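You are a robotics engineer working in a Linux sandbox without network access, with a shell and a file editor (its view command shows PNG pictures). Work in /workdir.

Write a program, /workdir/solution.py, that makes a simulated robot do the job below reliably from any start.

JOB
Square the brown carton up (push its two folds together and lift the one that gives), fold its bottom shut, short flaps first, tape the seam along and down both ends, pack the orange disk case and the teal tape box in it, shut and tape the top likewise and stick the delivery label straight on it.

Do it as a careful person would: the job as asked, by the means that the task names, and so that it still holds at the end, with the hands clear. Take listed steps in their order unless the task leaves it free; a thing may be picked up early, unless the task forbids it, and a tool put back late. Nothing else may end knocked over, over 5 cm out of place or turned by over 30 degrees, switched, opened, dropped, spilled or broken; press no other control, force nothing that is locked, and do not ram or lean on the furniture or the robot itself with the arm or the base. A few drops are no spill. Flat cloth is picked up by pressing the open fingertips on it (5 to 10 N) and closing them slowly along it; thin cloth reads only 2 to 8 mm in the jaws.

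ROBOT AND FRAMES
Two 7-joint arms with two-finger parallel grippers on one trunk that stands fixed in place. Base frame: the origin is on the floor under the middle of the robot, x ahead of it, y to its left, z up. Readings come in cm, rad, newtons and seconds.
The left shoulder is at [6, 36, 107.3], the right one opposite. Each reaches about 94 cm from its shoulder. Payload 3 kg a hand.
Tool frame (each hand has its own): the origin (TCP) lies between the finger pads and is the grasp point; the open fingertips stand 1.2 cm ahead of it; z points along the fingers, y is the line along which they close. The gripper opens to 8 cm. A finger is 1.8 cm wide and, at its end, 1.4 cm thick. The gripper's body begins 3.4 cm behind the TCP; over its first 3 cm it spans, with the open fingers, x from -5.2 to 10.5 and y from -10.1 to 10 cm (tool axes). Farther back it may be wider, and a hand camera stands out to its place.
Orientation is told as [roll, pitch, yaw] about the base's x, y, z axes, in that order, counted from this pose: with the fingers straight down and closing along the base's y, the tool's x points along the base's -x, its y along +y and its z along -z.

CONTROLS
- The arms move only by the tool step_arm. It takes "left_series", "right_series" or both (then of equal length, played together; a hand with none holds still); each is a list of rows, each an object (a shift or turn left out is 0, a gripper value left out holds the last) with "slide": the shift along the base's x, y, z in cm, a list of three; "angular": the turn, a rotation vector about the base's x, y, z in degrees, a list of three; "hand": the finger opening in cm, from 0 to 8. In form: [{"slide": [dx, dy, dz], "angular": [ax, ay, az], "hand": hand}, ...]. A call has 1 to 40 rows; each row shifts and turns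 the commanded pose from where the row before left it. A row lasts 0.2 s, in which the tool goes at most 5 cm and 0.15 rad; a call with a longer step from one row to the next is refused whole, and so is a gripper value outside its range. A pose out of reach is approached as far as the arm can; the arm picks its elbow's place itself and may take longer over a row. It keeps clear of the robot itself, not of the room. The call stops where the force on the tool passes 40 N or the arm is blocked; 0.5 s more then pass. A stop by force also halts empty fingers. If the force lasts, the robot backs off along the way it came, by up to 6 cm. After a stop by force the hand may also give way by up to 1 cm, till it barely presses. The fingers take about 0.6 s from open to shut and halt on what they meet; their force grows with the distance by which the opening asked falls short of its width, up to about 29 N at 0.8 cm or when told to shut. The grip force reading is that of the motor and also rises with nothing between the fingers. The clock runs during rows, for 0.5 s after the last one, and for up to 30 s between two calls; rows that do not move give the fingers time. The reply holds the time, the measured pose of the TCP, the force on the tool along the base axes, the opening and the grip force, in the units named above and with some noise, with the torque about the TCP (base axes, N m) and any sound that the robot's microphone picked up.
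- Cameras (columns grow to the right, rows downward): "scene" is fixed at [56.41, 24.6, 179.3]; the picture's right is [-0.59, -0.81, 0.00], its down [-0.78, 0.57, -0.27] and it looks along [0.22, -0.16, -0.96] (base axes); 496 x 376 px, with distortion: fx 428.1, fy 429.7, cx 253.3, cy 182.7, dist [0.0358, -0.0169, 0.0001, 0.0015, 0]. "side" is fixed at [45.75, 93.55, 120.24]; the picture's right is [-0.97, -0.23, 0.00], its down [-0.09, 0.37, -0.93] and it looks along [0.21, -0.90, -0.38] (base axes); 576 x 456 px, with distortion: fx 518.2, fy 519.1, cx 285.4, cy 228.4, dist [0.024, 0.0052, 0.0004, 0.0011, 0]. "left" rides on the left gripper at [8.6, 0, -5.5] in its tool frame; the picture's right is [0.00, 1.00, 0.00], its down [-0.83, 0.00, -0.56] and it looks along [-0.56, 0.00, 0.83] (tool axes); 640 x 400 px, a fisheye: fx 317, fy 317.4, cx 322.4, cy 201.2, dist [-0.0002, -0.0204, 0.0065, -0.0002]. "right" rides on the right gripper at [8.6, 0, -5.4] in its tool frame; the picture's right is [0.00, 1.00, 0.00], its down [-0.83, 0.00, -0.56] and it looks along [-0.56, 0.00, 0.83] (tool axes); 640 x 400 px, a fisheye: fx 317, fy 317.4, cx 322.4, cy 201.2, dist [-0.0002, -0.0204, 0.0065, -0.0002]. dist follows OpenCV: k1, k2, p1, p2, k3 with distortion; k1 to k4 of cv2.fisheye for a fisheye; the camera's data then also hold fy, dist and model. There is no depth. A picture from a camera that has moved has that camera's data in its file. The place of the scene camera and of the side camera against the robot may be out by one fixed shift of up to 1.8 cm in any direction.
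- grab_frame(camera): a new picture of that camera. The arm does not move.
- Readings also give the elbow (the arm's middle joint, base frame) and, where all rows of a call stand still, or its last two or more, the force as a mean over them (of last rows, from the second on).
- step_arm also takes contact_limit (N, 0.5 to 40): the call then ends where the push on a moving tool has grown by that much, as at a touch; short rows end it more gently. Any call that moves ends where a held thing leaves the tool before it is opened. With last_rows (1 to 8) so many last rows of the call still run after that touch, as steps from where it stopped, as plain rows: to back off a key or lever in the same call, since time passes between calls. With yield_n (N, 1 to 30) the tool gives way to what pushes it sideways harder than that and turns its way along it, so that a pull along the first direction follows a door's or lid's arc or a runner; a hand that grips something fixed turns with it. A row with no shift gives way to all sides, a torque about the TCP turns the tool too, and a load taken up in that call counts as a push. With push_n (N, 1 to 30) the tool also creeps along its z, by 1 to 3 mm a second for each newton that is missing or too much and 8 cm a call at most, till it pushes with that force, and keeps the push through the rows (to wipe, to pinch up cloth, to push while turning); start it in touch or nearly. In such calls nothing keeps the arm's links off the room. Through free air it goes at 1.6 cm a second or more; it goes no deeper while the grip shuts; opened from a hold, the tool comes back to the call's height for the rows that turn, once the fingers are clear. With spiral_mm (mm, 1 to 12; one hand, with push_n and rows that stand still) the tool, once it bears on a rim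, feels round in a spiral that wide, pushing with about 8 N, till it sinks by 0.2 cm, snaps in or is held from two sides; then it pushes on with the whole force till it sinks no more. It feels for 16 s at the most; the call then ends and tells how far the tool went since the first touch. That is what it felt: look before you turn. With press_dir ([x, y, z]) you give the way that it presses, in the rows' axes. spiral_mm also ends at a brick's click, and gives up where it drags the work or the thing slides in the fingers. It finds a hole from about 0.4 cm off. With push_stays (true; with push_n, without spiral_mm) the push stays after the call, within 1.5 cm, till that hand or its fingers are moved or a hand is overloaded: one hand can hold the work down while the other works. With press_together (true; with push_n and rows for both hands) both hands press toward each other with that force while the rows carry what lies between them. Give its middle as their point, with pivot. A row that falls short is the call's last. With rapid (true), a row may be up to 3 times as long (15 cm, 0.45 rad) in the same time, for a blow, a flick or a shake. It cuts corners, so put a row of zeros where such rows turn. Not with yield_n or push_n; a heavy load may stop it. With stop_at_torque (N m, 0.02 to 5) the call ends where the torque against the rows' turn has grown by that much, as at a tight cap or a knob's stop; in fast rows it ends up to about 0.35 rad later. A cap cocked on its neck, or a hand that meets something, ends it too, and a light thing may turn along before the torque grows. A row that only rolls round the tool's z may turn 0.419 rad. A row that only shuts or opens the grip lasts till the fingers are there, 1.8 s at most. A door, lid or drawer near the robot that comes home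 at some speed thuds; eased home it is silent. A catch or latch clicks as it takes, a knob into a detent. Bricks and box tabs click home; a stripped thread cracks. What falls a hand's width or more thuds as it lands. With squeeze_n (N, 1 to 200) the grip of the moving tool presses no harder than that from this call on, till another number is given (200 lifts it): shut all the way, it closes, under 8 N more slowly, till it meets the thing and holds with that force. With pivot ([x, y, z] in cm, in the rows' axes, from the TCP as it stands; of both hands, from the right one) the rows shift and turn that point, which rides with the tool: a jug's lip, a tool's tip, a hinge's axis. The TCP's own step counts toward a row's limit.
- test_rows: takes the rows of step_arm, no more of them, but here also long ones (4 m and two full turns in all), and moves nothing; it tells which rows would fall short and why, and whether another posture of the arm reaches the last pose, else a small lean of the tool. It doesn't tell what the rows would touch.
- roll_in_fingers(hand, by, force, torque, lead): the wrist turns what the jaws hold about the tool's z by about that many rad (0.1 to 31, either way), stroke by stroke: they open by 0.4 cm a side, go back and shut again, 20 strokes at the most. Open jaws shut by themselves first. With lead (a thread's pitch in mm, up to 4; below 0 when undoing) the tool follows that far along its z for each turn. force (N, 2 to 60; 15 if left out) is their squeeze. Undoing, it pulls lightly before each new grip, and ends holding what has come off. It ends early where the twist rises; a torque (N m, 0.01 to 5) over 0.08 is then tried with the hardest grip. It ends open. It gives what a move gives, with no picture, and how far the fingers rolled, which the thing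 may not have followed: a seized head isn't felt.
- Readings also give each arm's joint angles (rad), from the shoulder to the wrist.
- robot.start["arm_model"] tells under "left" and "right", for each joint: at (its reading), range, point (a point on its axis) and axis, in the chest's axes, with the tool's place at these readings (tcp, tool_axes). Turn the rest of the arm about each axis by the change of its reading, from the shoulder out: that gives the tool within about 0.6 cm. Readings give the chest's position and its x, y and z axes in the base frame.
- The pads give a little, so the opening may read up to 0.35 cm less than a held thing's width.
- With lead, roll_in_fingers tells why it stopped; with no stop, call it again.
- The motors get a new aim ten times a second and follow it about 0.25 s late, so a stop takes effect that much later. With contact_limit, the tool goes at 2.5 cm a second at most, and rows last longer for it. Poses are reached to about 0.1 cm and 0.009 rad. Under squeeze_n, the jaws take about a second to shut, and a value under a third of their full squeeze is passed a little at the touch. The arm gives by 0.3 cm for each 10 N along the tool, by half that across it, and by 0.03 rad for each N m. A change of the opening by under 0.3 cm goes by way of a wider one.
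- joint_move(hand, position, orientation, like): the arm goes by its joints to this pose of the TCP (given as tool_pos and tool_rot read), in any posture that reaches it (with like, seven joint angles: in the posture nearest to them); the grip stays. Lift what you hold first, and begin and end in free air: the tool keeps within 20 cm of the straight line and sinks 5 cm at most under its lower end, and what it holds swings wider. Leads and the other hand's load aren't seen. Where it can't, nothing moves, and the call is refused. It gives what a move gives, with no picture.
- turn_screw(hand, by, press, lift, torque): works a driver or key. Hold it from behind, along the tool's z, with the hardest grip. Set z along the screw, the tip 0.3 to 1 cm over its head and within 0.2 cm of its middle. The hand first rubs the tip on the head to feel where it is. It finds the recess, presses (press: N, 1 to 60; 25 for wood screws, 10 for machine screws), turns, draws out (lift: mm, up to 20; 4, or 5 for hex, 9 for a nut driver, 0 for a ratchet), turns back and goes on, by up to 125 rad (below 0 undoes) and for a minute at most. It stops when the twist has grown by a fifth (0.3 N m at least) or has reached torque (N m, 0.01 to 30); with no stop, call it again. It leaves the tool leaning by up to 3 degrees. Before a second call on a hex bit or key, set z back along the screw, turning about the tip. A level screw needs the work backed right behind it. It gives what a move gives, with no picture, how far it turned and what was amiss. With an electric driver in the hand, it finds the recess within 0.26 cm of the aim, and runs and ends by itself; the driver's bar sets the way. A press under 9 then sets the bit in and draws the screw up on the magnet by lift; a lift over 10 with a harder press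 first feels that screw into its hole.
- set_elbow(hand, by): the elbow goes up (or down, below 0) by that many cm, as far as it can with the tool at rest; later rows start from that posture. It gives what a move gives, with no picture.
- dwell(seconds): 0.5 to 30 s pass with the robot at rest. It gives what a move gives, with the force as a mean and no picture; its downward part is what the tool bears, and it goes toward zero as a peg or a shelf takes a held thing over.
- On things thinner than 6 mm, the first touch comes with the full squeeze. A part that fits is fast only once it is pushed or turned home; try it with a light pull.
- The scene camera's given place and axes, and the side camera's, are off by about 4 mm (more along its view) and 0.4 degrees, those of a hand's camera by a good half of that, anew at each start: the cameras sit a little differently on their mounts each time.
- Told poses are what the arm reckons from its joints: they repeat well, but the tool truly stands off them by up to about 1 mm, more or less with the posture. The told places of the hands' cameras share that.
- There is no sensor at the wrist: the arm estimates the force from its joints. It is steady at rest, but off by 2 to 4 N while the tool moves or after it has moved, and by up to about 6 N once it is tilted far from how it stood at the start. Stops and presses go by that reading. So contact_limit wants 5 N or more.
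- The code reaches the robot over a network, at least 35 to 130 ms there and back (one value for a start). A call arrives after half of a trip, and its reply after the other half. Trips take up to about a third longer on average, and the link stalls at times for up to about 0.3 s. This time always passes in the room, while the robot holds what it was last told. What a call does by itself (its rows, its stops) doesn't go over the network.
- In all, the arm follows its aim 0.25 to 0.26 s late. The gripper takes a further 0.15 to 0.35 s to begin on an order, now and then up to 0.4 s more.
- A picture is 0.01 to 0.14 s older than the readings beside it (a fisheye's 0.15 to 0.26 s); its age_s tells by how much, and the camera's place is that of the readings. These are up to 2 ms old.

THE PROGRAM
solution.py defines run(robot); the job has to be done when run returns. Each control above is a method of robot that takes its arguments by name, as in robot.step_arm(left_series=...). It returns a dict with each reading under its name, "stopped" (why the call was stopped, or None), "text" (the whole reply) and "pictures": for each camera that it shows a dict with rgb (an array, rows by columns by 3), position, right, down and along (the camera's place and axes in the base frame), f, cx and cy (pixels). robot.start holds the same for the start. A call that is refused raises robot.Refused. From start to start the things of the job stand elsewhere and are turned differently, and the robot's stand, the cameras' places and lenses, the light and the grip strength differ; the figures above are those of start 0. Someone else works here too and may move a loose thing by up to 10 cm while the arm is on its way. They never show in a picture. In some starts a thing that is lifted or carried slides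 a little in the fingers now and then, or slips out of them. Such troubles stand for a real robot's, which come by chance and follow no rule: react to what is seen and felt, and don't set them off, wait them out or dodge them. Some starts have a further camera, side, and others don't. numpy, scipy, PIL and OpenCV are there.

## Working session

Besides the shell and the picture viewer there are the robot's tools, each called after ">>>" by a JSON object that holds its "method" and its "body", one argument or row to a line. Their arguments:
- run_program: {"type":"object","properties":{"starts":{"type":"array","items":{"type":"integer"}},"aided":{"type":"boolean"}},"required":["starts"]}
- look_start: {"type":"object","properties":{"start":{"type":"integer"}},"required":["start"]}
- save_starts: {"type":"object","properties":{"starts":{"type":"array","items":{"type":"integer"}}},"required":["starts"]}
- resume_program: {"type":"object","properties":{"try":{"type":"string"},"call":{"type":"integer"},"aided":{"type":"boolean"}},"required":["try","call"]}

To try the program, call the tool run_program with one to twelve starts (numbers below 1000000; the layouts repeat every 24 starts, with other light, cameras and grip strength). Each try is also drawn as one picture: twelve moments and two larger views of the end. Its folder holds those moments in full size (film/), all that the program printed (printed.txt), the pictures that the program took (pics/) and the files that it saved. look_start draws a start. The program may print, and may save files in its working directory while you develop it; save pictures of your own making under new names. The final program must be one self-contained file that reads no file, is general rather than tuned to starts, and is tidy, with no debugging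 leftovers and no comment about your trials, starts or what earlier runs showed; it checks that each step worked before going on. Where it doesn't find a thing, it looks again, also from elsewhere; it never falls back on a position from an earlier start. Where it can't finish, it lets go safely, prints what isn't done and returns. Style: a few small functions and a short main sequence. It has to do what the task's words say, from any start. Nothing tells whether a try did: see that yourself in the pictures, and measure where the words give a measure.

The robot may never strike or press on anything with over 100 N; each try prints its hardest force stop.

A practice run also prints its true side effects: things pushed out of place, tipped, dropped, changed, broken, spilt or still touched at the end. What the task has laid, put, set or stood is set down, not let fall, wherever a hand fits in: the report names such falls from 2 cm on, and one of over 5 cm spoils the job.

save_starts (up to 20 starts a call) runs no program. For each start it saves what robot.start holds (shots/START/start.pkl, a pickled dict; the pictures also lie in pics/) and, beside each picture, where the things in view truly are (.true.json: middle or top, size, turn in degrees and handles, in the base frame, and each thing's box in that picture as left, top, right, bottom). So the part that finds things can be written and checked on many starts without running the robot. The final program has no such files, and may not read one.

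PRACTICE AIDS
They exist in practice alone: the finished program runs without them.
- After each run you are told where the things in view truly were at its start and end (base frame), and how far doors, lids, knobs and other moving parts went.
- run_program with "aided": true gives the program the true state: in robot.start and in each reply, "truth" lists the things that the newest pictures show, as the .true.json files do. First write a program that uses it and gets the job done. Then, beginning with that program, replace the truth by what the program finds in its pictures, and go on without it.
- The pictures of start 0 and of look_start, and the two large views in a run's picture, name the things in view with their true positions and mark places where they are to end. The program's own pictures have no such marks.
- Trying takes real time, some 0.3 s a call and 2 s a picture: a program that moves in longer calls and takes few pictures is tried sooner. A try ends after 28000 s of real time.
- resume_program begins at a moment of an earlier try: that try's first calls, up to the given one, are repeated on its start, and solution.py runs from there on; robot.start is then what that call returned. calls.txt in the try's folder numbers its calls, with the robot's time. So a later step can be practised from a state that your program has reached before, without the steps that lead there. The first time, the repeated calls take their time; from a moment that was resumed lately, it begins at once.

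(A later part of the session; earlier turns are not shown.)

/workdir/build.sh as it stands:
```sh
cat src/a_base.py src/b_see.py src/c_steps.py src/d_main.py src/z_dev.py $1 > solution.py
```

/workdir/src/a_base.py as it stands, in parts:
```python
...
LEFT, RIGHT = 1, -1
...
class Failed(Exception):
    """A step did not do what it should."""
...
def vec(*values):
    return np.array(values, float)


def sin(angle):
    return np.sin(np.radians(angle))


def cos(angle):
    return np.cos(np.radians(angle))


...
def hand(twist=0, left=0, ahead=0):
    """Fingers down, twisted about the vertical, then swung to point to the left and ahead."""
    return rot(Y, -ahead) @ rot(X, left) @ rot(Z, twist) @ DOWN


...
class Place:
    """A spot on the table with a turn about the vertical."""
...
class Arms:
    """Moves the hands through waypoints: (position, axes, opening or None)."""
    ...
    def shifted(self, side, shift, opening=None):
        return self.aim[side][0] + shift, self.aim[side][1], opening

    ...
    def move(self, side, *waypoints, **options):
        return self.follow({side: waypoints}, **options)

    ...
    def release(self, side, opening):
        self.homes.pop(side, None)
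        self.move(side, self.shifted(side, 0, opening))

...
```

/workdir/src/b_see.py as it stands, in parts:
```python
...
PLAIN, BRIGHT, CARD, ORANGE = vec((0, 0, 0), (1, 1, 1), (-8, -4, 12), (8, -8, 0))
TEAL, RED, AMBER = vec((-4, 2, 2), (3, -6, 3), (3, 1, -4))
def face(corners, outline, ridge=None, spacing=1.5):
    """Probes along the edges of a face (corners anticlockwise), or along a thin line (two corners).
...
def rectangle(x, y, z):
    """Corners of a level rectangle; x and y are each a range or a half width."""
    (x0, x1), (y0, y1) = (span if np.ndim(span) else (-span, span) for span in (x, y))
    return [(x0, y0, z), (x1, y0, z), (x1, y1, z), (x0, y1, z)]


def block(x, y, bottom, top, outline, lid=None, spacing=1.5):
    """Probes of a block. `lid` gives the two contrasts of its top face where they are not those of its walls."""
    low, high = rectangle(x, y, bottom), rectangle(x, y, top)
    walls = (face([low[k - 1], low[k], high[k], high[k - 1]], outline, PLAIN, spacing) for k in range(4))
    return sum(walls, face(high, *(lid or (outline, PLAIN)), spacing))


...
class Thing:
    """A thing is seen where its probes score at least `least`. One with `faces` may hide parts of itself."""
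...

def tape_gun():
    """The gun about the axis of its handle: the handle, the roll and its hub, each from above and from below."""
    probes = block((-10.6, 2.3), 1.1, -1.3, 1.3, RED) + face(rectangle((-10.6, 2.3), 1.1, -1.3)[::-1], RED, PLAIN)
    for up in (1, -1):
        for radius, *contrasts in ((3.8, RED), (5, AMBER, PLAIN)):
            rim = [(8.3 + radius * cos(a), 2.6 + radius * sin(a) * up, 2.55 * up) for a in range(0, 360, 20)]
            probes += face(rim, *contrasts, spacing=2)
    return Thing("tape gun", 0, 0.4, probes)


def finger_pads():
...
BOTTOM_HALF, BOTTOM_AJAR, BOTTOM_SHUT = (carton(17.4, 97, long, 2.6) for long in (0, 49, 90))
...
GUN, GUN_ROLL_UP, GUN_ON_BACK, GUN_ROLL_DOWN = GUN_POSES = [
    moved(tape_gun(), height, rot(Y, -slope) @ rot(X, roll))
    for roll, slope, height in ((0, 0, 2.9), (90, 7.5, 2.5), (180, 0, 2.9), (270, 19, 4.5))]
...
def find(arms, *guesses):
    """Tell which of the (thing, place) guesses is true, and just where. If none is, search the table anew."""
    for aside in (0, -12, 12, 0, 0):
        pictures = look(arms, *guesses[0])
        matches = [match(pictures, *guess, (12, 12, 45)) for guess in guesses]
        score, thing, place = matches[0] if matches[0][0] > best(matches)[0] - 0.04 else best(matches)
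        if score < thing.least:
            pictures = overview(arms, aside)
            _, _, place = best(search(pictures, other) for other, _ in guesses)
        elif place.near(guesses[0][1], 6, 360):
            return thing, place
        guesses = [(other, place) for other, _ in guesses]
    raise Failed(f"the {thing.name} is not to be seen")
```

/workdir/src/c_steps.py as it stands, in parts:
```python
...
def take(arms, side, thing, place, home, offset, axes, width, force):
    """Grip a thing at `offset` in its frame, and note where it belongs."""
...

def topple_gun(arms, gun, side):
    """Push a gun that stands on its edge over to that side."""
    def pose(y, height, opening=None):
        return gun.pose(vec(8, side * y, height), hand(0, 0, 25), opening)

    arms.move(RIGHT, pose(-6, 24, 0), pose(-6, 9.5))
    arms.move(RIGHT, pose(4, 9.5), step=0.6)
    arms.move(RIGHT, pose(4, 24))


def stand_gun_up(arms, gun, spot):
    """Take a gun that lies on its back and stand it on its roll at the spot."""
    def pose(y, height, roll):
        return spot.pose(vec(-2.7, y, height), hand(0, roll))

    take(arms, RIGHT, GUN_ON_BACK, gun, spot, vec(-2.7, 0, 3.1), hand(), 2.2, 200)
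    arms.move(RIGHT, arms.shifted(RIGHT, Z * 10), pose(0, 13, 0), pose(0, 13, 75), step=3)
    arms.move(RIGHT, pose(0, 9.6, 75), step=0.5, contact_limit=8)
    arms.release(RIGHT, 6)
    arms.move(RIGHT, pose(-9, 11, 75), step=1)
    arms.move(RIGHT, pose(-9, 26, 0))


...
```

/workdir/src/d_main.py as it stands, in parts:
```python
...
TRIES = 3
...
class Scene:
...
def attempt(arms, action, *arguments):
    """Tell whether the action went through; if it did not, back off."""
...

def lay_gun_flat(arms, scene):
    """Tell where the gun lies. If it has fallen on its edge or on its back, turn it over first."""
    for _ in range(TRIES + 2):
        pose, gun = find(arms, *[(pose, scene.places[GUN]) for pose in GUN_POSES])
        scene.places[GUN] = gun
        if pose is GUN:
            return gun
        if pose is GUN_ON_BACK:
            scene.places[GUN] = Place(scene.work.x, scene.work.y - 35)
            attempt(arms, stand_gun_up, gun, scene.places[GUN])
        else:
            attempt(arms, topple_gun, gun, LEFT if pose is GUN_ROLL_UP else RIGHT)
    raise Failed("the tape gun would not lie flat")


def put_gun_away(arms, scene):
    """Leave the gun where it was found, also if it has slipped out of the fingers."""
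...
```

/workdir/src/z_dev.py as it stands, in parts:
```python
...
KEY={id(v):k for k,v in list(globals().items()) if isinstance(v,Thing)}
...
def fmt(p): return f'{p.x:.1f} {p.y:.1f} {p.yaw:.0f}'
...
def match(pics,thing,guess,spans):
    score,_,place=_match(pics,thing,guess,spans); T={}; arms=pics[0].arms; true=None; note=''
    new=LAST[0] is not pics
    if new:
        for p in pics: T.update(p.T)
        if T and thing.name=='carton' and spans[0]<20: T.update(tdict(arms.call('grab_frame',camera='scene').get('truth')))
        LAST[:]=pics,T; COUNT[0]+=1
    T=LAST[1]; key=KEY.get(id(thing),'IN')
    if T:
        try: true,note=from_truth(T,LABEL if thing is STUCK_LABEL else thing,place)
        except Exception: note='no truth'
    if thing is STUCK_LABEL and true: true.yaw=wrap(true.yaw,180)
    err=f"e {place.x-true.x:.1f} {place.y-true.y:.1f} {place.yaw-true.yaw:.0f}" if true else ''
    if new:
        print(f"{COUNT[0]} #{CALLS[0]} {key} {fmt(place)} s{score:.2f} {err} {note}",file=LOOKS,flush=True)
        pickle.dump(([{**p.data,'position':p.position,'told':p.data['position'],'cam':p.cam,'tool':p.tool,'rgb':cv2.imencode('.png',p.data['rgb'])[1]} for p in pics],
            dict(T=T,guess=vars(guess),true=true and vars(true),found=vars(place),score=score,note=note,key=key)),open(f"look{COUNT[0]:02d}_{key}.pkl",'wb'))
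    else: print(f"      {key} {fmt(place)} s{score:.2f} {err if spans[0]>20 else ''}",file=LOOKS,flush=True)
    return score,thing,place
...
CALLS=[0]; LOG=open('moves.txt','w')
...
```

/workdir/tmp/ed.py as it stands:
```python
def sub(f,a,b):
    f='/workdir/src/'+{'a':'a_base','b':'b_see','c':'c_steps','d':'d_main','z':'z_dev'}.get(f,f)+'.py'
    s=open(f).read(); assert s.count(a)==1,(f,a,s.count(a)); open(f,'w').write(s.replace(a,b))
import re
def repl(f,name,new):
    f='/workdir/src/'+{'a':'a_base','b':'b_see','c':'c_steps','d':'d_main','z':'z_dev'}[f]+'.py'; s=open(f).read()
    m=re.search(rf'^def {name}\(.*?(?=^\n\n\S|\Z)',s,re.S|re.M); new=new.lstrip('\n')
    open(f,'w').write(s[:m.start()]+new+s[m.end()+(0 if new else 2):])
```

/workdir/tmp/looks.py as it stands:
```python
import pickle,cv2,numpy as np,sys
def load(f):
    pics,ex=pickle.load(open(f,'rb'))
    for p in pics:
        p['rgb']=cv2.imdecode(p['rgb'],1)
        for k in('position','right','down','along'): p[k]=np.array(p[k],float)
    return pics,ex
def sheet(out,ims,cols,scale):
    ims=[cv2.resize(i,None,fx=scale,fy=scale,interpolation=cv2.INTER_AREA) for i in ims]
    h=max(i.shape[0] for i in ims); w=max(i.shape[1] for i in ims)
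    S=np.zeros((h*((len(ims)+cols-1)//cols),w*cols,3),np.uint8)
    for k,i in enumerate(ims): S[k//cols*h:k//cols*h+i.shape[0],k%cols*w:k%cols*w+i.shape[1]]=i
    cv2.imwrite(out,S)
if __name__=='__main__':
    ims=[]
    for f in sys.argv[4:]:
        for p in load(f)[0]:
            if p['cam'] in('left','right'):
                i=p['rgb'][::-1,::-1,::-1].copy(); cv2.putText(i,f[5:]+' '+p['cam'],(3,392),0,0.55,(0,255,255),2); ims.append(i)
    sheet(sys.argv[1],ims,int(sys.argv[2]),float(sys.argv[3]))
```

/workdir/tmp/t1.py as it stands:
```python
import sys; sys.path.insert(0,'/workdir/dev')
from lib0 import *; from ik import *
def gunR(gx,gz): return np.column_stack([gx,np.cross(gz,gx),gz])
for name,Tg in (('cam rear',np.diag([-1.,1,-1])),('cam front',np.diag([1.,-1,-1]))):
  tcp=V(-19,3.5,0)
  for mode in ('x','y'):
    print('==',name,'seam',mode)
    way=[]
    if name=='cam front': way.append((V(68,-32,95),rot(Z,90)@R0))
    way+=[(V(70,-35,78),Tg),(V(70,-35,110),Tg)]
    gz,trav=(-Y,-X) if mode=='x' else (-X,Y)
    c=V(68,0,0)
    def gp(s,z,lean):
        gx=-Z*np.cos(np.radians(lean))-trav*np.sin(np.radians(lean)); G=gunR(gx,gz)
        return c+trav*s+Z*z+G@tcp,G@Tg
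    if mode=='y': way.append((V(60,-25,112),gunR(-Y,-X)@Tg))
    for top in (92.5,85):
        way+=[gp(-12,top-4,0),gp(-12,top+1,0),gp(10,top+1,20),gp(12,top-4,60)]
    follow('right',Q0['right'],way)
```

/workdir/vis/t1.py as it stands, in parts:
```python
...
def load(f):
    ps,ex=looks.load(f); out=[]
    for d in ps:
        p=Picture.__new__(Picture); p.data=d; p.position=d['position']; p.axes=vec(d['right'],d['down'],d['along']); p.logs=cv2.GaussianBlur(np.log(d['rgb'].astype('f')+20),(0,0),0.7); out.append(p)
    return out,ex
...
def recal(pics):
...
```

View /workdir/tmp/o.png

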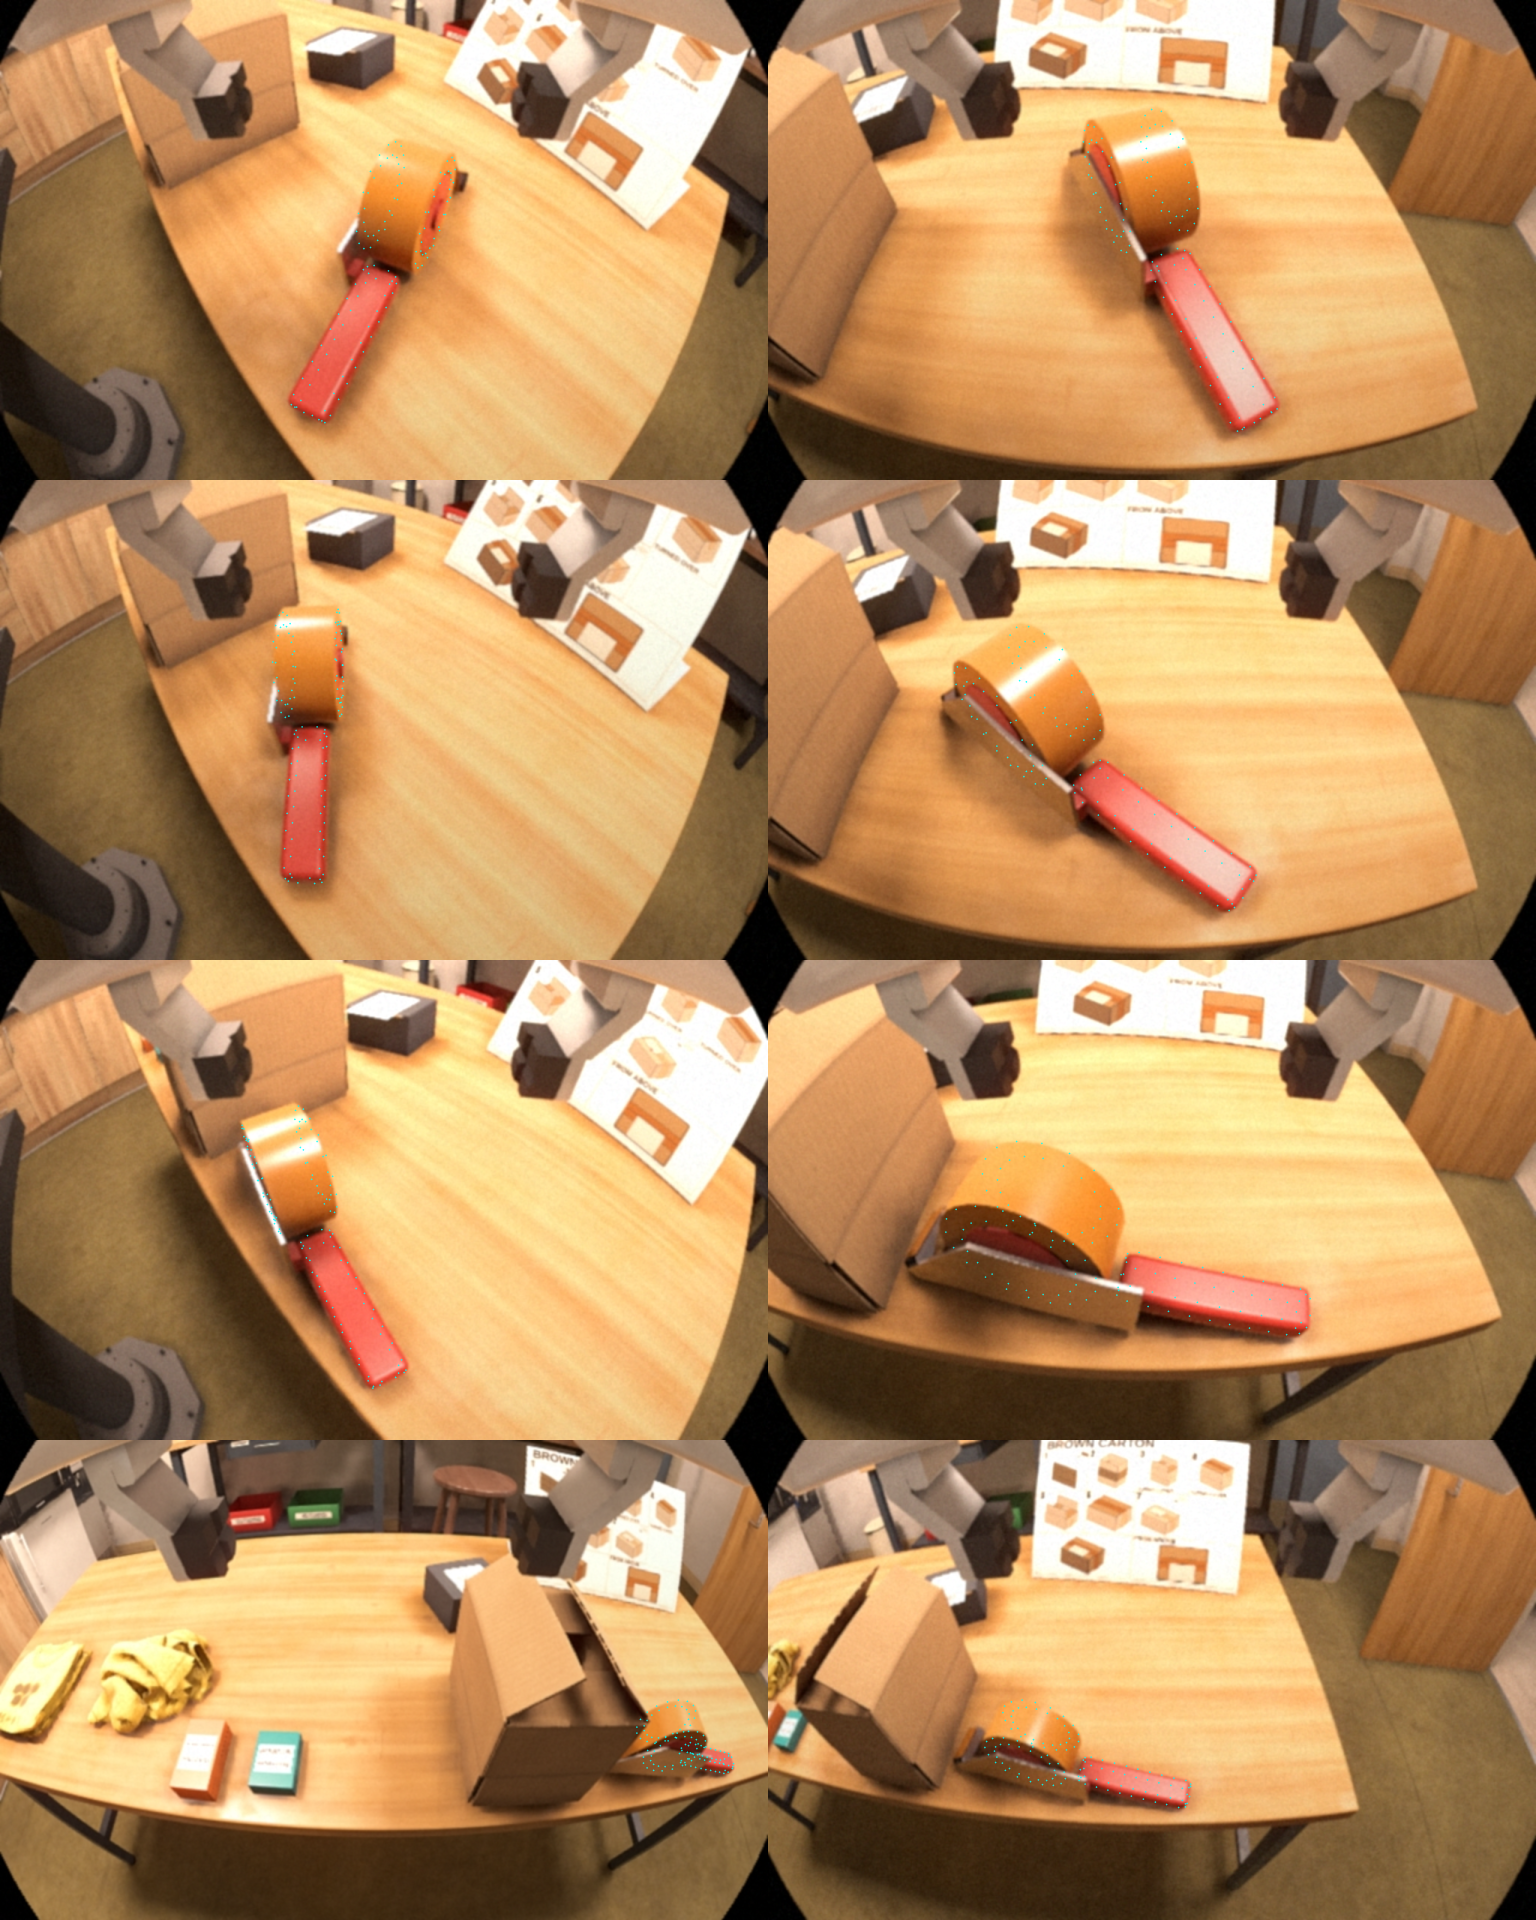

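```bash
cd /workdir; cat > tmp/e1.py <<'EOF'
import sys; sys.path+=['/workdir/tmp']
from ed import *
repl('b','tape_gun','''
def tape_gun():
    """The gun about the axis of its handle: the handle, the roll and its hub. A plate hides half their underside."""
    probes = block((-10.6, 2.3), 1.1, -1.3, 1.3, RED) + face(rectangle((-10.6, 2.3), 1.1, -1.3)[::-1], RED, PLAIN)
    for up in (1, -1):
        for radius, *contrasts in ((3.8, RED), (5, AMBER, PLAIN)):
            rim = [(8.3 + radius * cos(a), 2.6 + radius * sin(a) * up, 2.55 * up) for a in range(0, 360, 20)]
            probes += [probe for probe in face(rim, *contrasts, spacing=2) if up > 0 or probe[0][1] > 4]
    return Thing("tape gun", 0, 0.35, probes)
''')
sub('b','''        matches = [match(pictures, *guess, (12, 12, 45)) for guess in guesses]
''','''        matches = [match(pictures, *guess, (12, 12, 180 if guess[0] in GUN_POSES else 45)) for guess in guesses]
''')
repl('c','topple_gun','')
repl('c','stand_gun_up','''
def roll_gun(arms, lying, gun, spot):
    """Take a fallen gun to the spot and roll it there about its handle, so far that it drops onto its next side."""
    def pose(roll, height, back=0):
        return spot.pose(vec(-2.7, 0, height), hand(0, roll), None, Z * back)

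    roll = {GUN_ROLL_UP: -50, GUN_ON_BACK: 75, GUN_ROLL_DOWN: 50}[lying]
    low = 0.7 + 10.2 * sin(abs(roll)) - 3.4 * cos(roll)
    take(arms, RIGHT, lying, gun, spot, vec(-2.7, 0, lying.height - 0.2), hand(), 2.4, 200)
    arms.move(RIGHT, arms.shifted(RIGHT, Z * 10), pose(0, 13), pose(roll, 13), step=3)
    arms.move(RIGHT, pose(roll, low), step=0.5, contact_limit=8)
    arms.release(RIGHT, 6)
    arms.move(RIGHT, pose(roll, low + 0.5, 10), step=1)
    arms.move(RIGHT, pose(roll / 2, 24, 5))
''')
repl('d','lay_gun_flat','''
def lay_gun_flat(arms, scene):
    """Tell where the gun lies. If it has fallen on its edge or on its back, turn it over first."""
    for _ in range(TRIES + 2):
        lying, gun = find(arms, *[(pose, scene.places[GUN]) for pose in GUN_POSES])
        scene.places[GUN] = gun if lying is GUN else Place(scene.work.x, scene.work.y - 35)
        if lying is GUN:
            return gun
        attempt(arms, roll_gun, lying, gun, scene.places[GUN])
    raise Failed("the tape gun would not lie flat")
''')
EOF
python3 tmp/e1.py; cat > vis/guns.py <<'EOF'
import sys; sys.path+=['/workdir/vis']
from t1 import *
from multiprocessing import Pool
def one(f):
    pics,ex=load(f); recal(pics); g=Place(**ex['guess']); t=time.time()
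    r=[match(pics,k,g,(12,12,180)) for k in GUN_POSES]
    return f"{f[5:]:32s} n{len(pics)} "+' | '.join(f'{s:.2f} {p.x:5.1f} {p.y:5.1f} {p.yaw:4.0f}' for s,_,p in r)+f' {time.time()-t:.1f}s'
if __name__=='__main__':
    for l in Pool(2).map(one,sys.argv[1:]): print(l)
EOF
python3 vis/guns.py runs/055_start54/look0[1345]*.pkl runs/051_start51/look{02,30,31,32,59}_*.pkl runs/051_start58/look*_GUN.pkl runs/051_start5[357]/look02*
```

```text
055_start54/look01_GUN.pkl       n2 0.19  64.5 -46.2   16 | 0.29  58.9 -48.1 -147 | 0.24  58.5 -49.4 -145 | 0.22  64.4 -47.5    8 7.3s
055_start54/look03_GUN.pkl       n2 0.18  63.7 -44.7   27 | 0.53  64.1 -45.2   25 | 0.25  63.9 -45.0   24 | 0.24  64.0 -45.7   22 7.3s
055_start54/look04_GUN.pkl       n2 0.19  61.3 -40.1   53 | 0.49  61.7 -40.2   52 | 0.26  56.3 -46.7 -127 | 0.25  61.6 -40.7   50 7.2s
055_start54/look05_GUN.pkl       n2 0.20  57.1 -36.3   76 | 0.48  57.2 -36.9   79 | 0.30  56.7 -37.1   78 | 0.26  54.7 -43.7 -111 6.4s
051_start51/look02_GUN.pkl       n2 0.59  77.6 -52.3    6 | 0.39  69.3 -52.9  183 | 0.47  77.7 -52.3    6 | 0.30  77.1 -52.7   -0 7.3s
051_start51/look30_GUN.pkl       n2 0.26  80.0 -44.8   97 | 0.13  68.3 -39.7 -102 | 0.19  75.7 -45.5  102 | 0.20  69.6 -40.7  -91 7.3s
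051_start51/look31_GUN.pkl       n2 0.06  84.0   4.1   92 | 0.08  80.1  -4.5  157 | 0.09  83.8   4.3  -94 | 0.11  79.8  10.5 -137 6.6s
051_start51/look32_GUN.pkl       n2 0.60  68.9 -32.7  -45 | 0.44  63.3 -26.6  138 | 0.47  68.8 -32.9  -47 | 0.36  67.3 -32.9  -60 7.2s
051_start51/look59_GUN.pkl       n2 0.26  80.1 -42.7  -66 | 0.11  81.4 -43.3   87 | 0.14  81.2 -42.1  -37 | 0.08  68.7 -41.9  -82 7.2s
051_start58/look02_GUN.pkl       n2 0.59  68.7 -49.7   15 | 0.27  60.9 -51.7  193 | 0.45  68.9 -49.7   15 | 0.23  68.5 -51.0   -1 7.3s
051_start58/look16_GUN.pkl       n2 0.59  68.7 -49.8   14 | 0.27  69.0 -49.8    8 | 0.45  68.8 -49.7   15 | 0.23  68.4 -50.6    7 7.1s
051_start58/look17_GUN.pkl       n1 0.56  68.7 -49.6   15 | 0.64  62.9 -51.1  194 | 0.40  68.7 -49.9   12 | 0.50  63.1 -51.4 -164 3.6s
051_start58/look19_GUN.pkl       n2 0.29  80.3 -40.5   61 | 0.10  80.3 -39.7 -160 | 0.18  79.3 -40.3   89 | 0.15  73.1 -35.9 -114 7.2s
051_start58/look20_GUN.pkl       n2 0.07  64.0 -14.6  -62 | 0.15  70.7 -15.6  129 | 0.12  70.9 -15.8  116 | 0.12  69.7 -16.1  133 6.4s
051_start58/look21_GUN.pkl       n2 0.62  76.2 -25.7  -63 | 0.43  72.7 -18.1 -239 | 0.46  75.8 -25.8  -67 | 0.36  74.7 -25.8  -78 7.4s
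051_start58/look22_GUN.pkl       n1 0.55  76.4 -25.9  -63 | 0.62  76.4 -26.2  -64 | 0.43  76.3 -26.0  -64 | 0.48  75.5 -24.1  -63 3.9s
051_start58/look48_GUN.pkl       n2 0.29  76.5 -37.0 -110 | 0.11  80.6 -38.9 -107 | 0.17  75.1 -37.0  -67 | 0.10  74.0 -35.7  -79 7.5s
051_start58/look49_GUN.pkl       n2 0.54  68.5 -50.3   15 | 0.23  68.1 -50.5   18 | 0.36  68.6 -50.3   14 | 0.24  68.0 -50.2   19 7.2s
051_start58/look50_GUN.pkl       n1 0.51  68.8 -50.3   15 | 0.44  60.9 -49.5   64 | 0.33  67.7 -47.5   31 | 0.47  60.9 -48.7   64 3.9s
051_start58/look52_GUN.pkl       n2 0.59  68.5 -50.2   14 | 0.25  68.8 -50.5   17 | 0.44  68.6 -50.2   14 | 0.23  68.1 -50.2   18 7.2s
051_start58/look53_GUN.pkl       n2 0.59  68.6 -50.1   15 | 0.28  68.8 -50.3   15 | 0.44  68.6 -50.1   15 | 0.22  67.8 -50.2   18 7.1s
051_start58/look54_GUN.pkl       n1 0.56  68.5 -50.0   15 | 0.65  62.7 -51.6  194 | 0.41  59.7 -52.3   15 | 0.48  67.0 -50.7   12 3.8s
051_start53/look02_GUN.pkl       n2 0.53  75.2 -39.7   11 | 0.28  75.5 -39.7    3 | 0.44  75.3 -39.7   11 | 0.27  74.8 -40.8   -2 7.3s
051_start55/look02_GUN.pkl       n2 0.63  82.3 -34.2    0 | 0.38  74.0 -34.2  182 | 0.47  82.3 -34.4   -2 | 0.34  81.7 -34.8   -7 7.2s
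051_start57/look02_GUN.pkl       n2 0.56  70.8 -41.0   15 | 0.26  62.9 -43.1 -167 | 0.44  70.9 -41.0   15 | 0.22  70.4 -41.8    7 6.8s
```

```bash
cd /workdir; grep -n "def roll_gun\|def topple_gun\|def stand_gun_up\|def lay_gun_flat\|def put_gun_away\|def take_gun" src/*.py; sh build.sh ex/g2.py; echo "HOME=(72.1,-60.2,6); SHARES=[0.55,0.3]" >> solution.py; python3 -c "import solution" && rm -f looks.txt moves.txt
```

```text
src/c_steps.py:234:def take_gun(arms, gun, home):
src/c_steps.py:246:def roll_gun(arms, lying, gun, spot):
src/d_main.py:89:def lay_gun_flat(arms, scene):
src/d_main.py:100:def put_gun_away(arms, scene):
```

>>> {"method": "resume_program", "body": {
  "try": "051_start54",
  "call": 126
}}

```text
start 54: the program ran to its end; ended at 489 s after 86 calls; force stops 0; side effects: none; picture: runs/056_start54/film.png
truly, at the start (base frame, cm): brown carton middle [63.7, -25.6, 75.2], turned -90.0 degrees; orange disk case middle [63.6, -2.3, 76.7], turned -152.0 degrees; brown carton inside top [59.5, -25.6, 82.8], turned -90.0 degrees; teal tape box middle [78.0, 4.1, 76.2], turned -118.0 degrees; delivery label middle [89.6, -5.3, 82.5], turned -70.0 degrees; brown carton back bottom flap middle [55.2, -40.7, 76.1], turned to 0.0 degrees (shut 90.0, open 0.0); brown carton right bottom flap middle [55.6, -43.7, 75.4], turned to -0.0 degrees (shut 90.0, open 0.0); brown carton back wall middle [63.8, -40.6, 76.1], turned to 178.0 degrees (shut 90.0, open 0.0); brown carton front bottom flap middle [55.1, -25.7, 75.2], turned to 0.0 degrees (shut 90.0, open 0.0); brown carton right wall middle [63.9, -43.6, 75.4], turned to 2.0 degrees (shut 90.0, open 0.0); brown carton left bottom flap middle [55.4, -22.7, 75.8],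 turned to 0.0 degrees (shut 90.0, open 0.0); brown carton left wall middle [63.7, -22.6, 75.8], turned to 2.0 degrees (shut 90.0, open 0.0); brown carton back top flap middle [72.5, -40.5, 76.1], turned to 0.0 degrees (shut 90.0, open 0.0); brown carton right top flap middle [72.1, -43.5, 75.4], turned to -0.0 degrees (shut 90.0, open 0.0); brown carton front top flap middle [72.4, -25.5, 75.2], turned to 0.0 degrees (shut 90.0, open 0.0); brown carton left top flap middle [71.9, -22.5, 75.8], turned to 0.0 degrees (shut 90.0, open 0.0)
truly, at the end (base frame, cm): brown carton middle [64.8, -14.8, 87.4], turned 0.0 degrees; orange disk case middle [59.7, 34.1, 76.7], turned 90.0 degrees; brown carton inside top [64.8, -7.1, 91.6], turned 0.0 degrees; teal tape box middle [60.0, 23.9, 76.2], turned -90.0 degrees; delivery label middle [89.6, -5.3, 82.5], turned -70.0 degrees; red tape gun middle [68.4, -43.5, 79.6], turned 26.0 degrees; brown carton front top flap middle [64.8, -14.8, 78.8], turned to 1.0 degrees (shut 90.0, open 0.0); brown carton front bottom flap middle [64.8, -11.9, 94.7], turned to 50.1 degrees (shut 90.0, open 0.0); brown carton back bottom flap middle [65.4, -2.4, 94.7], turned to 49.4 degrees (shut 90.0, open 0.0); brown carton left bottom flap middle [58.2, -7.3, 91.4], turned to 96.8 degrees (shut 90.0, open 0.0); brown carton left wall middle [54.4, -7.2, 87.4], turned to 87.4 degrees (shut 90.0, open 0.0); brown carton back wall middle [65.4, 0.5, 87.4], turned to 92.6 degrees (shut 90.0, open 0.0); brown carton right bottom flap middle [72.0, -7.0, 91.3], turned to 98.0 degrees (shut 90.0, open 0.0); brown carton left top flap middle [54.4, -7.2, 79.2], turned to -0.0 degrees (shut 90.0, open 0.0); yellow t-shirt middle [73.3, 48.0,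 78.0], its own corners (two of the hem, then the upper outer ends) [[65.6, 50.1, 75.2], [72.2, 45.1, 75.5], [72.1, 39.4, 75.1], [67.8, 56.9, 75.1]], the middle of its top edge [83.2, 45.5, 75.9], 18% lying open
truly, parts that move: brown carton back bottom flap turns from 90 (shut) to 0 (open) degrees: 0 at the start, 0 to 49.4 on the way, 49.4 at the end; brown carton right bottom flap turns from 90 (shut) to 0 (open) degrees: -0 at the start, -0 to 98 on the way, 98 at the end; brown carton back wall turns from 90 (shut) to 0 (open) degrees: 178 at the start, 92.6 to 178 on the way, 92.6 at the end; brown carton front bottom flap turns from 90 (shut) to 0 (open) degrees: 0 at the start, 0 to 50.1 on the way, 50.1 at the end; brown carton right wall turns from 90 (shut) to 0 (open) degrees: 2 at the start, 2 to 87.4 on the way, 87.4 at the end; brown carton left bottom flap turns from 90 (shut) to 0 (open) degrees: 0 at the start, 0 to 96.8 on the way, 96.8 at the end; brown carton left wall turns from 90 (shut) to 0 (open) degrees: 2 at the start, 2 to 87.4 on the way, 87.4 at the end; brown carton back top flap turns from 90 (shut) to 0 (open) degrees: 0 at the start, 0 to 1.1 on the way, 1.1 at the end
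  found #18 GUN_ROLL_UP 64.1 -45.2 25
roll_gun: the fingers missed the tape gun
   at #24 ['roll_gun:730']
  found #33 GUN_ROLL_UP 64.1 -45.3 25
roll_gun: the fingers missed the tape gun
   at #39 ['roll_gun:730']
  found #48 GUN_ROLL_UP 64.3 -45.4 25
roll_gun: the fingers missed the tape gun
   at #54 ['roll_gun:730']
  found #63 GUN_ROLL_UP 64.3 -45.5 26
roll_gun: the fingers missed the tape gun
   at #69 ['roll_gun:730']
  found #78 GUN_ROLL_UP 64.4 -45.5 26
roll_gun: the fingers missed the tape gun
   at #84 ['roll_gun:730']
FAILED the tape gun would not lie flat
```

```bash
cd /workdir; sed -E 's/\| l p[^|]*//' runs/056_start54/moves.txt | grep -E '^#(19|2[0-6]) ' | cut -c1-200; grep -v '^      ' runs/056_start54/looks.txt | head -6; cat >> src/z_dev.py <<'EOF'
EOF
```

```text
#19 take:487 t373.4 | r p[61.76 -46.32 82.31] F[1.5 -0.8 2.0] o7.96 g0  
#20 last_look:421 t374.5 | r p[61.73 -46.31 82.25] F[0.9 -2.9 3.3] o7.96 g0  
#22 take:489 t377.5 | r p[61.79 -46.27 77.36] F[0.6 -1.4 1.9] o7.96 g0  
#23 take:490 t379.1 | r p[61.79 -46.31 77.34] F[1.1 -1.1 0.7] o3.38 g44  
#24 take:491 t380.9 | r p[61.79 -46.31 77.34] F[1.7 -0.8 1.1] o7.99 g0  
#25 back_off:511 t383.5 | r p[61.72 -46.38 91.32] F[0.5 1.5 2.2] o7.99 g0  
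#26 back_off:511 t384.6 | r p[61.74 -46.35 91.32] F[0.9 0.2 2.7] o7.99 g0  
1 #7 GUN 64.6 -46.1 17 s0.18  
2 #11 GUN 56.1 -48.3 -157 s0.18  
3 #18 GUN 63.9 -45.0 24 s0.19  
4 #21 GUN_ROLL_UP 64.0 -45.3 26 s0.42  
5 #33 GUN 64.0 -44.9 26 s0.22  
6 #36 GUN_ROLL_UP 64.2 -45.4 25 s0.45  
```

```bash
cd /workdir; cat > tmp/e1.py <<'EOF'
import sys; sys.path+=['/workdir/tmp']
from ed import *
sub('c','''    roll = {GUN_ROLL_UP: -50, GUN_ON_BACK: 75, GUN_ROLL_DOWN: 50}[lying]
''','''    roll, width = {GUN_ROLL_UP: (-50, 3.4), GUN_ON_BACK: (75, 2.2), GUN_ROLL_DOWN: (50, 3.4)}[lying]
''')
sub('c','hand(), 2.4, 200)','hand(), width, 200)')
EOF
python3 tmp/e1.py; sh build.sh ex/g2.py; echo "HOME=(72.1,-60.2,6); SHARES=[0.55,0.3]" >> solution.py
```

```text
(no output)
```

>>> {"method": "resume_program", "body": {
  "try": "051_start54",
  "call": 126
}}

```text
start 54: the program ran to its end; ended at 682 s after 121 calls; force stops 0; side effects: none; picture: runs/057_start54/film.png
truly, at the start (base frame, cm): brown carton middle [63.7, -25.6, 75.2], turned -90.0 degrees; orange disk case middle [63.6, -2.3, 76.7], turned -152.0 degrees; brown carton inside top [59.5, -25.6, 82.8], turned -90.0 degrees; teal tape box middle [78.0, 4.1, 76.2], turned -118.0 degrees; delivery label middle [89.6, -5.3, 82.5], turned -70.0 degrees; brown carton back bottom flap middle [55.2, -40.7, 76.1], turned to 0.0 degrees (shut 90.0, open 0.0); brown carton right bottom flap middle [55.6, -43.7, 75.4], turned to -0.0 degrees (shut 90.0, open 0.0); brown carton back wall middle [63.8, -40.6, 76.1], turned to 178.0 degrees (shut 90.0, open 0.0); brown carton front bottom flap middle [55.1, -25.7, 75.2], turned to 0.0 degrees (shut 90.0, open 0.0); brown carton right wall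 middle [63.9, -43.6, 75.4], turned to 2.0 degrees (shut 90.0, open 0.0); brown carton left bottom flap middle [55.4, -22.7, 75.8], turned to 0.0 degrees (shut 90.0, open 0.0); brown carton left wall middle [63.7, -22.6, 75.8], turned to 2.0 degrees (shut 90.0, open 0.0); brown carton back top flap middle [72.5, -40.5, 76.1], turned to 0.0 degrees (shut 90.0, open 0.0); brown carton right top flap middle [72.1, -43.5, 75.4], turned to -0.0 degrees (shut 90.0, open 0.0); brown carton front top flap middle [72.4, -25.5, 75.2], turned to 0.0 degrees (shut 90.0, open 0.0); brown carton left top flap middle [71.9, -22.5, 75.8], turned to 0.0 degrees (shut 90.0, open 0.0)
truly, at the end (base frame, cm): brown carton middle [64.8, -5.5, 87.4], turned -2.0 degrees; orange disk case middle [59.7, 34.1, 76.7], turned 90.0 degrees; brown carton inside top [65.1, 2.1, 91.6], turned -2.0 degrees; teal tape box middle [60.0, 23.9, 76.2], turned -90.0 degrees; delivery label middle [89.6, -5.3, 82.5], turned -70.0 degrees; brown carton back bottom flap middle [65.5, 6.9, 94.7], turned to 49.2 degrees (shut 90.0, open 0.0); brown carton left bottom flap middle [58.3, 2.4, 91.4], turned to 96.8 degrees (shut 90.0, open 0.0); brown carton left wall middle [54.5, 2.6, 87.4], turned to 89.2 degrees (shut 90.0, open 0.0); brown carton back wall middle [65.6, 9.8, 87.4], turned to 90.8 degrees (shut 90.0, open 0.0); brown carton front bottom flap middle [64.9, -2.6, 94.7], turned to 50.3 degrees (shut 90.0, open 0.0); red tape gun middle [64.4, -17.1, 83.6], turned -108.0 degrees; brown carton right bottom flap middle [72.1, 1.9, 91.3], turned to 97.8 degrees (shut 90.0, open 0.0); brown carton left top flap middle [54.5, 2.6, 79.2], turned to 0.1 degrees (shut 90.0, open 0.0); brown carton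 back top flap middle [65.6, 9.8, 78.8], turned to 0.6 degrees (shut 90.0, open 0.0)
truly, parts that move: brown carton back bottom flap turns from 90 (shut) to 0 (open) degrees: 0 at the start, 0 to 49.4 on the way, 49.2 at the end; brown carton right bottom flap turns from 90 (shut) to 0 (open) degrees: -0 at the start, -0 to 98 on the way, 97.8 at the end; brown carton back wall turns from 90 (shut) to 0 (open) degrees: 178 at the start, 87.6 to 178 on the way, 90.8 at the end; brown carton front bottom flap turns from 90 (shut) to 0 (open) degrees: 0 at the start, 0 to 72.1 on the way, 50.3 at the end; brown carton right wall turns from 90 (shut) to 0 (open) degrees: 2 at the start, 2 to 89.2 on the way, 89.2 at the end; brown carton left bottom flap turns from 90 (shut) to 0 (open) degrees: 0 at the start, 0 to 96.8 on the way, 96.8 at the end; brown carton left wall turns from 90 (shut) to 0 (open) degrees: 2 at the start, 2 to 92.4 on the way, 89.2 at the end; brown carton back top flap turns from 90 (shut) to 0 (open) degrees: 0 at the start, 0 to 1.5 on the way, 0.6 at the end
  found #18 GUN_ROLL_UP 64.1 -45.2 25
  found #35 GUN 65.6 -43.3 17
  found #53 GUN 72.1 -60.2 7
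   from 16 [ 74.42 -33.02 100.  ]
FAILED the tape gun is not to be seen
```

```bash
cd /workdir; sed -E 's/\| l p[^|]*//' runs/057_start54/moves.txt | grep -E 'roll_gun|dropit' | cut -c1-200; grep -v '^      ' runs/057_start54/looks.txt | head -12; python3 tmp/looks.py tmp/o.png 2 1 runs/057_start54/look{10,11}_*.pkl
```

```text
#24 roll_gun:731 t384.8 | r p[62.34 -42.04 87.98] F[1.6 -2.2 -3.1] o3.38 g43  
#25 roll_gun:732 t388.2 | r p[62.32 -42.03 81.24] F[0.7 -1.5 -2.8] o3.38 g43  
#26 roll_gun:733 t389.5 | r p[62.34 -42.03 81.26] F[1.8 -2.4 1.2] o5.98 g0  
#27 roll_gun:734 t392.3 | r p[62.29 -34.33 88.2] F[2.6 -3.3 -1.1] o5.98 g0  
#28 roll_gun:735 t394.0 | r p[62.28 -39.85 103.43] F[1.9 -1.9 1.0] o5.98 g0  
#60 dropit:1115 t456.7 | r p[74.42 -33.02 100.0] F[0.7 -2.2 -0.6] o2.2 g43  
#61 dropit:1116 t458.5 | r p[78.26 -27.64 106.08] F[0.9 -3.5 3.9] o2.59 g0  
#62 dropit:1117 t460.6 | r p[78.25 -27.66 106.03] F[0.3 -2.2 4.1] o2.59 g0  
#63 dropit:1117 t461.7 | r p[78.25 -27.66 106.03] F[0.3 -3.0 3.9] o2.59 g0  
#64 dropit:1117 t463.3 | r p[78.25 -27.66 106.03] F[-0.7 -2.6 3.0] o7.99 g0  
1 #7 GUN 59.0 -48.4 5 s0.19  
2 #11 GUN 56.1 -48.2 -157 s0.18  
3 #18 GUN 63.9 -45.0 24 s0.19  
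4 #21 GUN_ROLL_UP 64.0 -45.5 25 s0.46  
5 #35 GUN 65.6 -43.3 17 s0.52  
6 #38 GUN 65.6 -43.3 17 s0.54  
7 #53 GUN 72.1 -60.2 7 s0.54  
8 #56 GUN 72.0 -60.1 6 s0.52  
9 #73 GUN 84.4 -71.8 1 s0.07  
10 #77 GUN 82.9 -5.8 41 s0.14  
11 #84 GUN 98.6 -40.2 -102 s0.08  
12 #88 GUN 81.1 -25.8 -3 s0.13  
```

View /workdir/tmp/o.png

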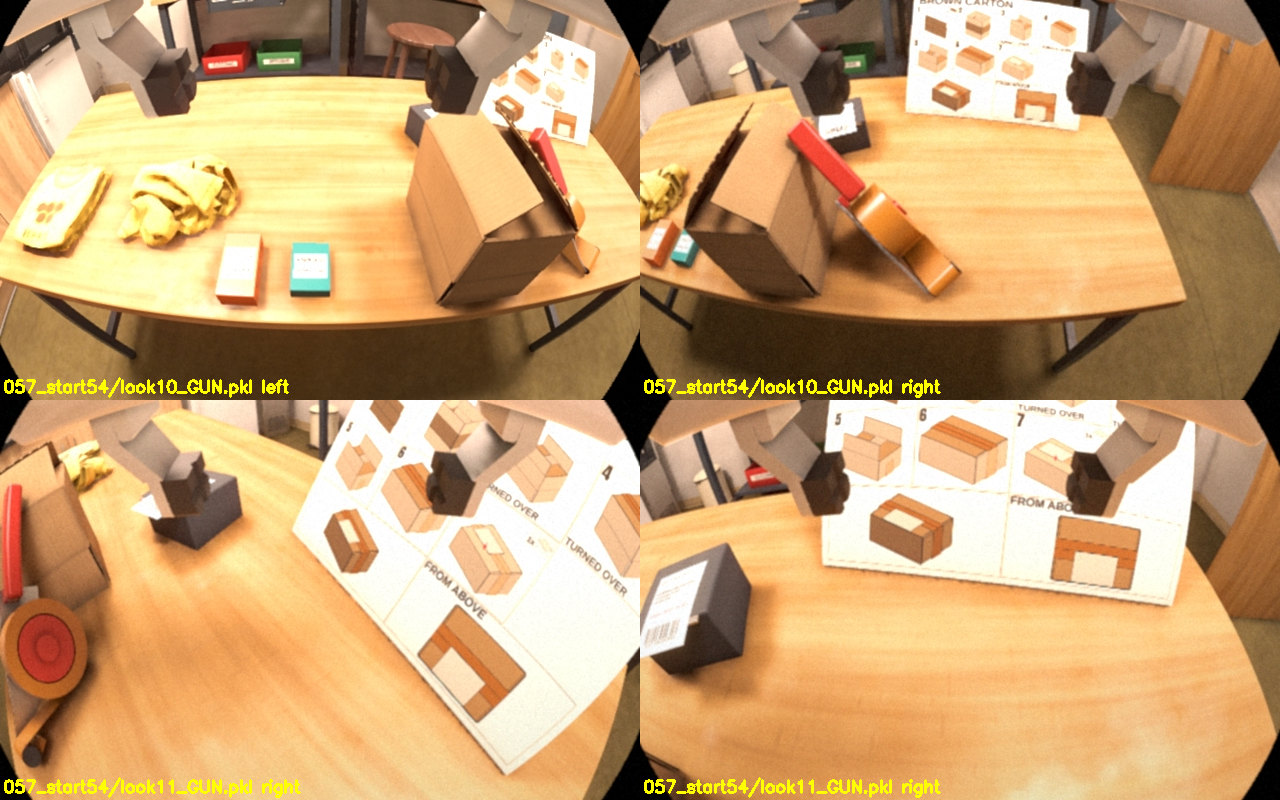

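```bash
cd /workdir; cat > ex/g3.py <<'EOF'
def roll_by(arms, lying, gun, spot, roll, width):
    def pose(roll, height, back=0):
        return spot.pose(vec(-2.7, 0, height), hand(0, roll), None, Z * back)
    low = 0.7 + 10.2 * sin(abs(roll)) - 3.4 * cos(roll)
    take(arms, RIGHT, lying, gun, spot, vec(-2.7, 0, lying.height - 0.2), hand(), width, 200)
    arms.move(RIGHT, arms.shifted(RIGHT, Z * 10), pose(0, 13), pose(roll, 13), step=3)
    arms.move(RIGHT, pose(roll, low), step=0.5, contact_limit=8)
    arms.release(RIGHT, 6)
    arms.move(RIGHT, pose(roll, low + 0.5, 10), step=1)
    arms.move(RIGHT, pose(roll / 2, 24, 5))
_find=find
def find(arms,*g):
    t,p=_find(arms,*g); print('  found',f'#{CALLS[0]}',KEY[id(t)],fmt(p),flush=True); return t,p
def run(robot):
    arms=Arms(robot); box=Place(65,-7); home=Place(72.1,-60.2,6); spot=Place(65,-44)
    scene=Scene(box,box,[],home,BOTTOM_AJAR,box,{GUN:home})
    try:
        for rep in range(2):
            t,g=find(arms,*[(p,Place(64,-45) if rep==0 else home) for p in GUN_POSES])
            for _ in range(4):
                if t is GUN_ON_BACK: break
                roll_by(arms,t,g,spot,*{GUN:(75,2.2),GUN_ROLL_UP:(50,3.4),GUN_ROLL_DOWN:(-50,3.4)}[t]); t,g=find(arms,*[(p,spot) for p in GUN_POSES])
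            print('recover'); put_gun_away(arms,scene)
    except Failed as e: print('FAILED',e)
EOF
sh build.sh ex/g3.py
```

```text
(no output)
```

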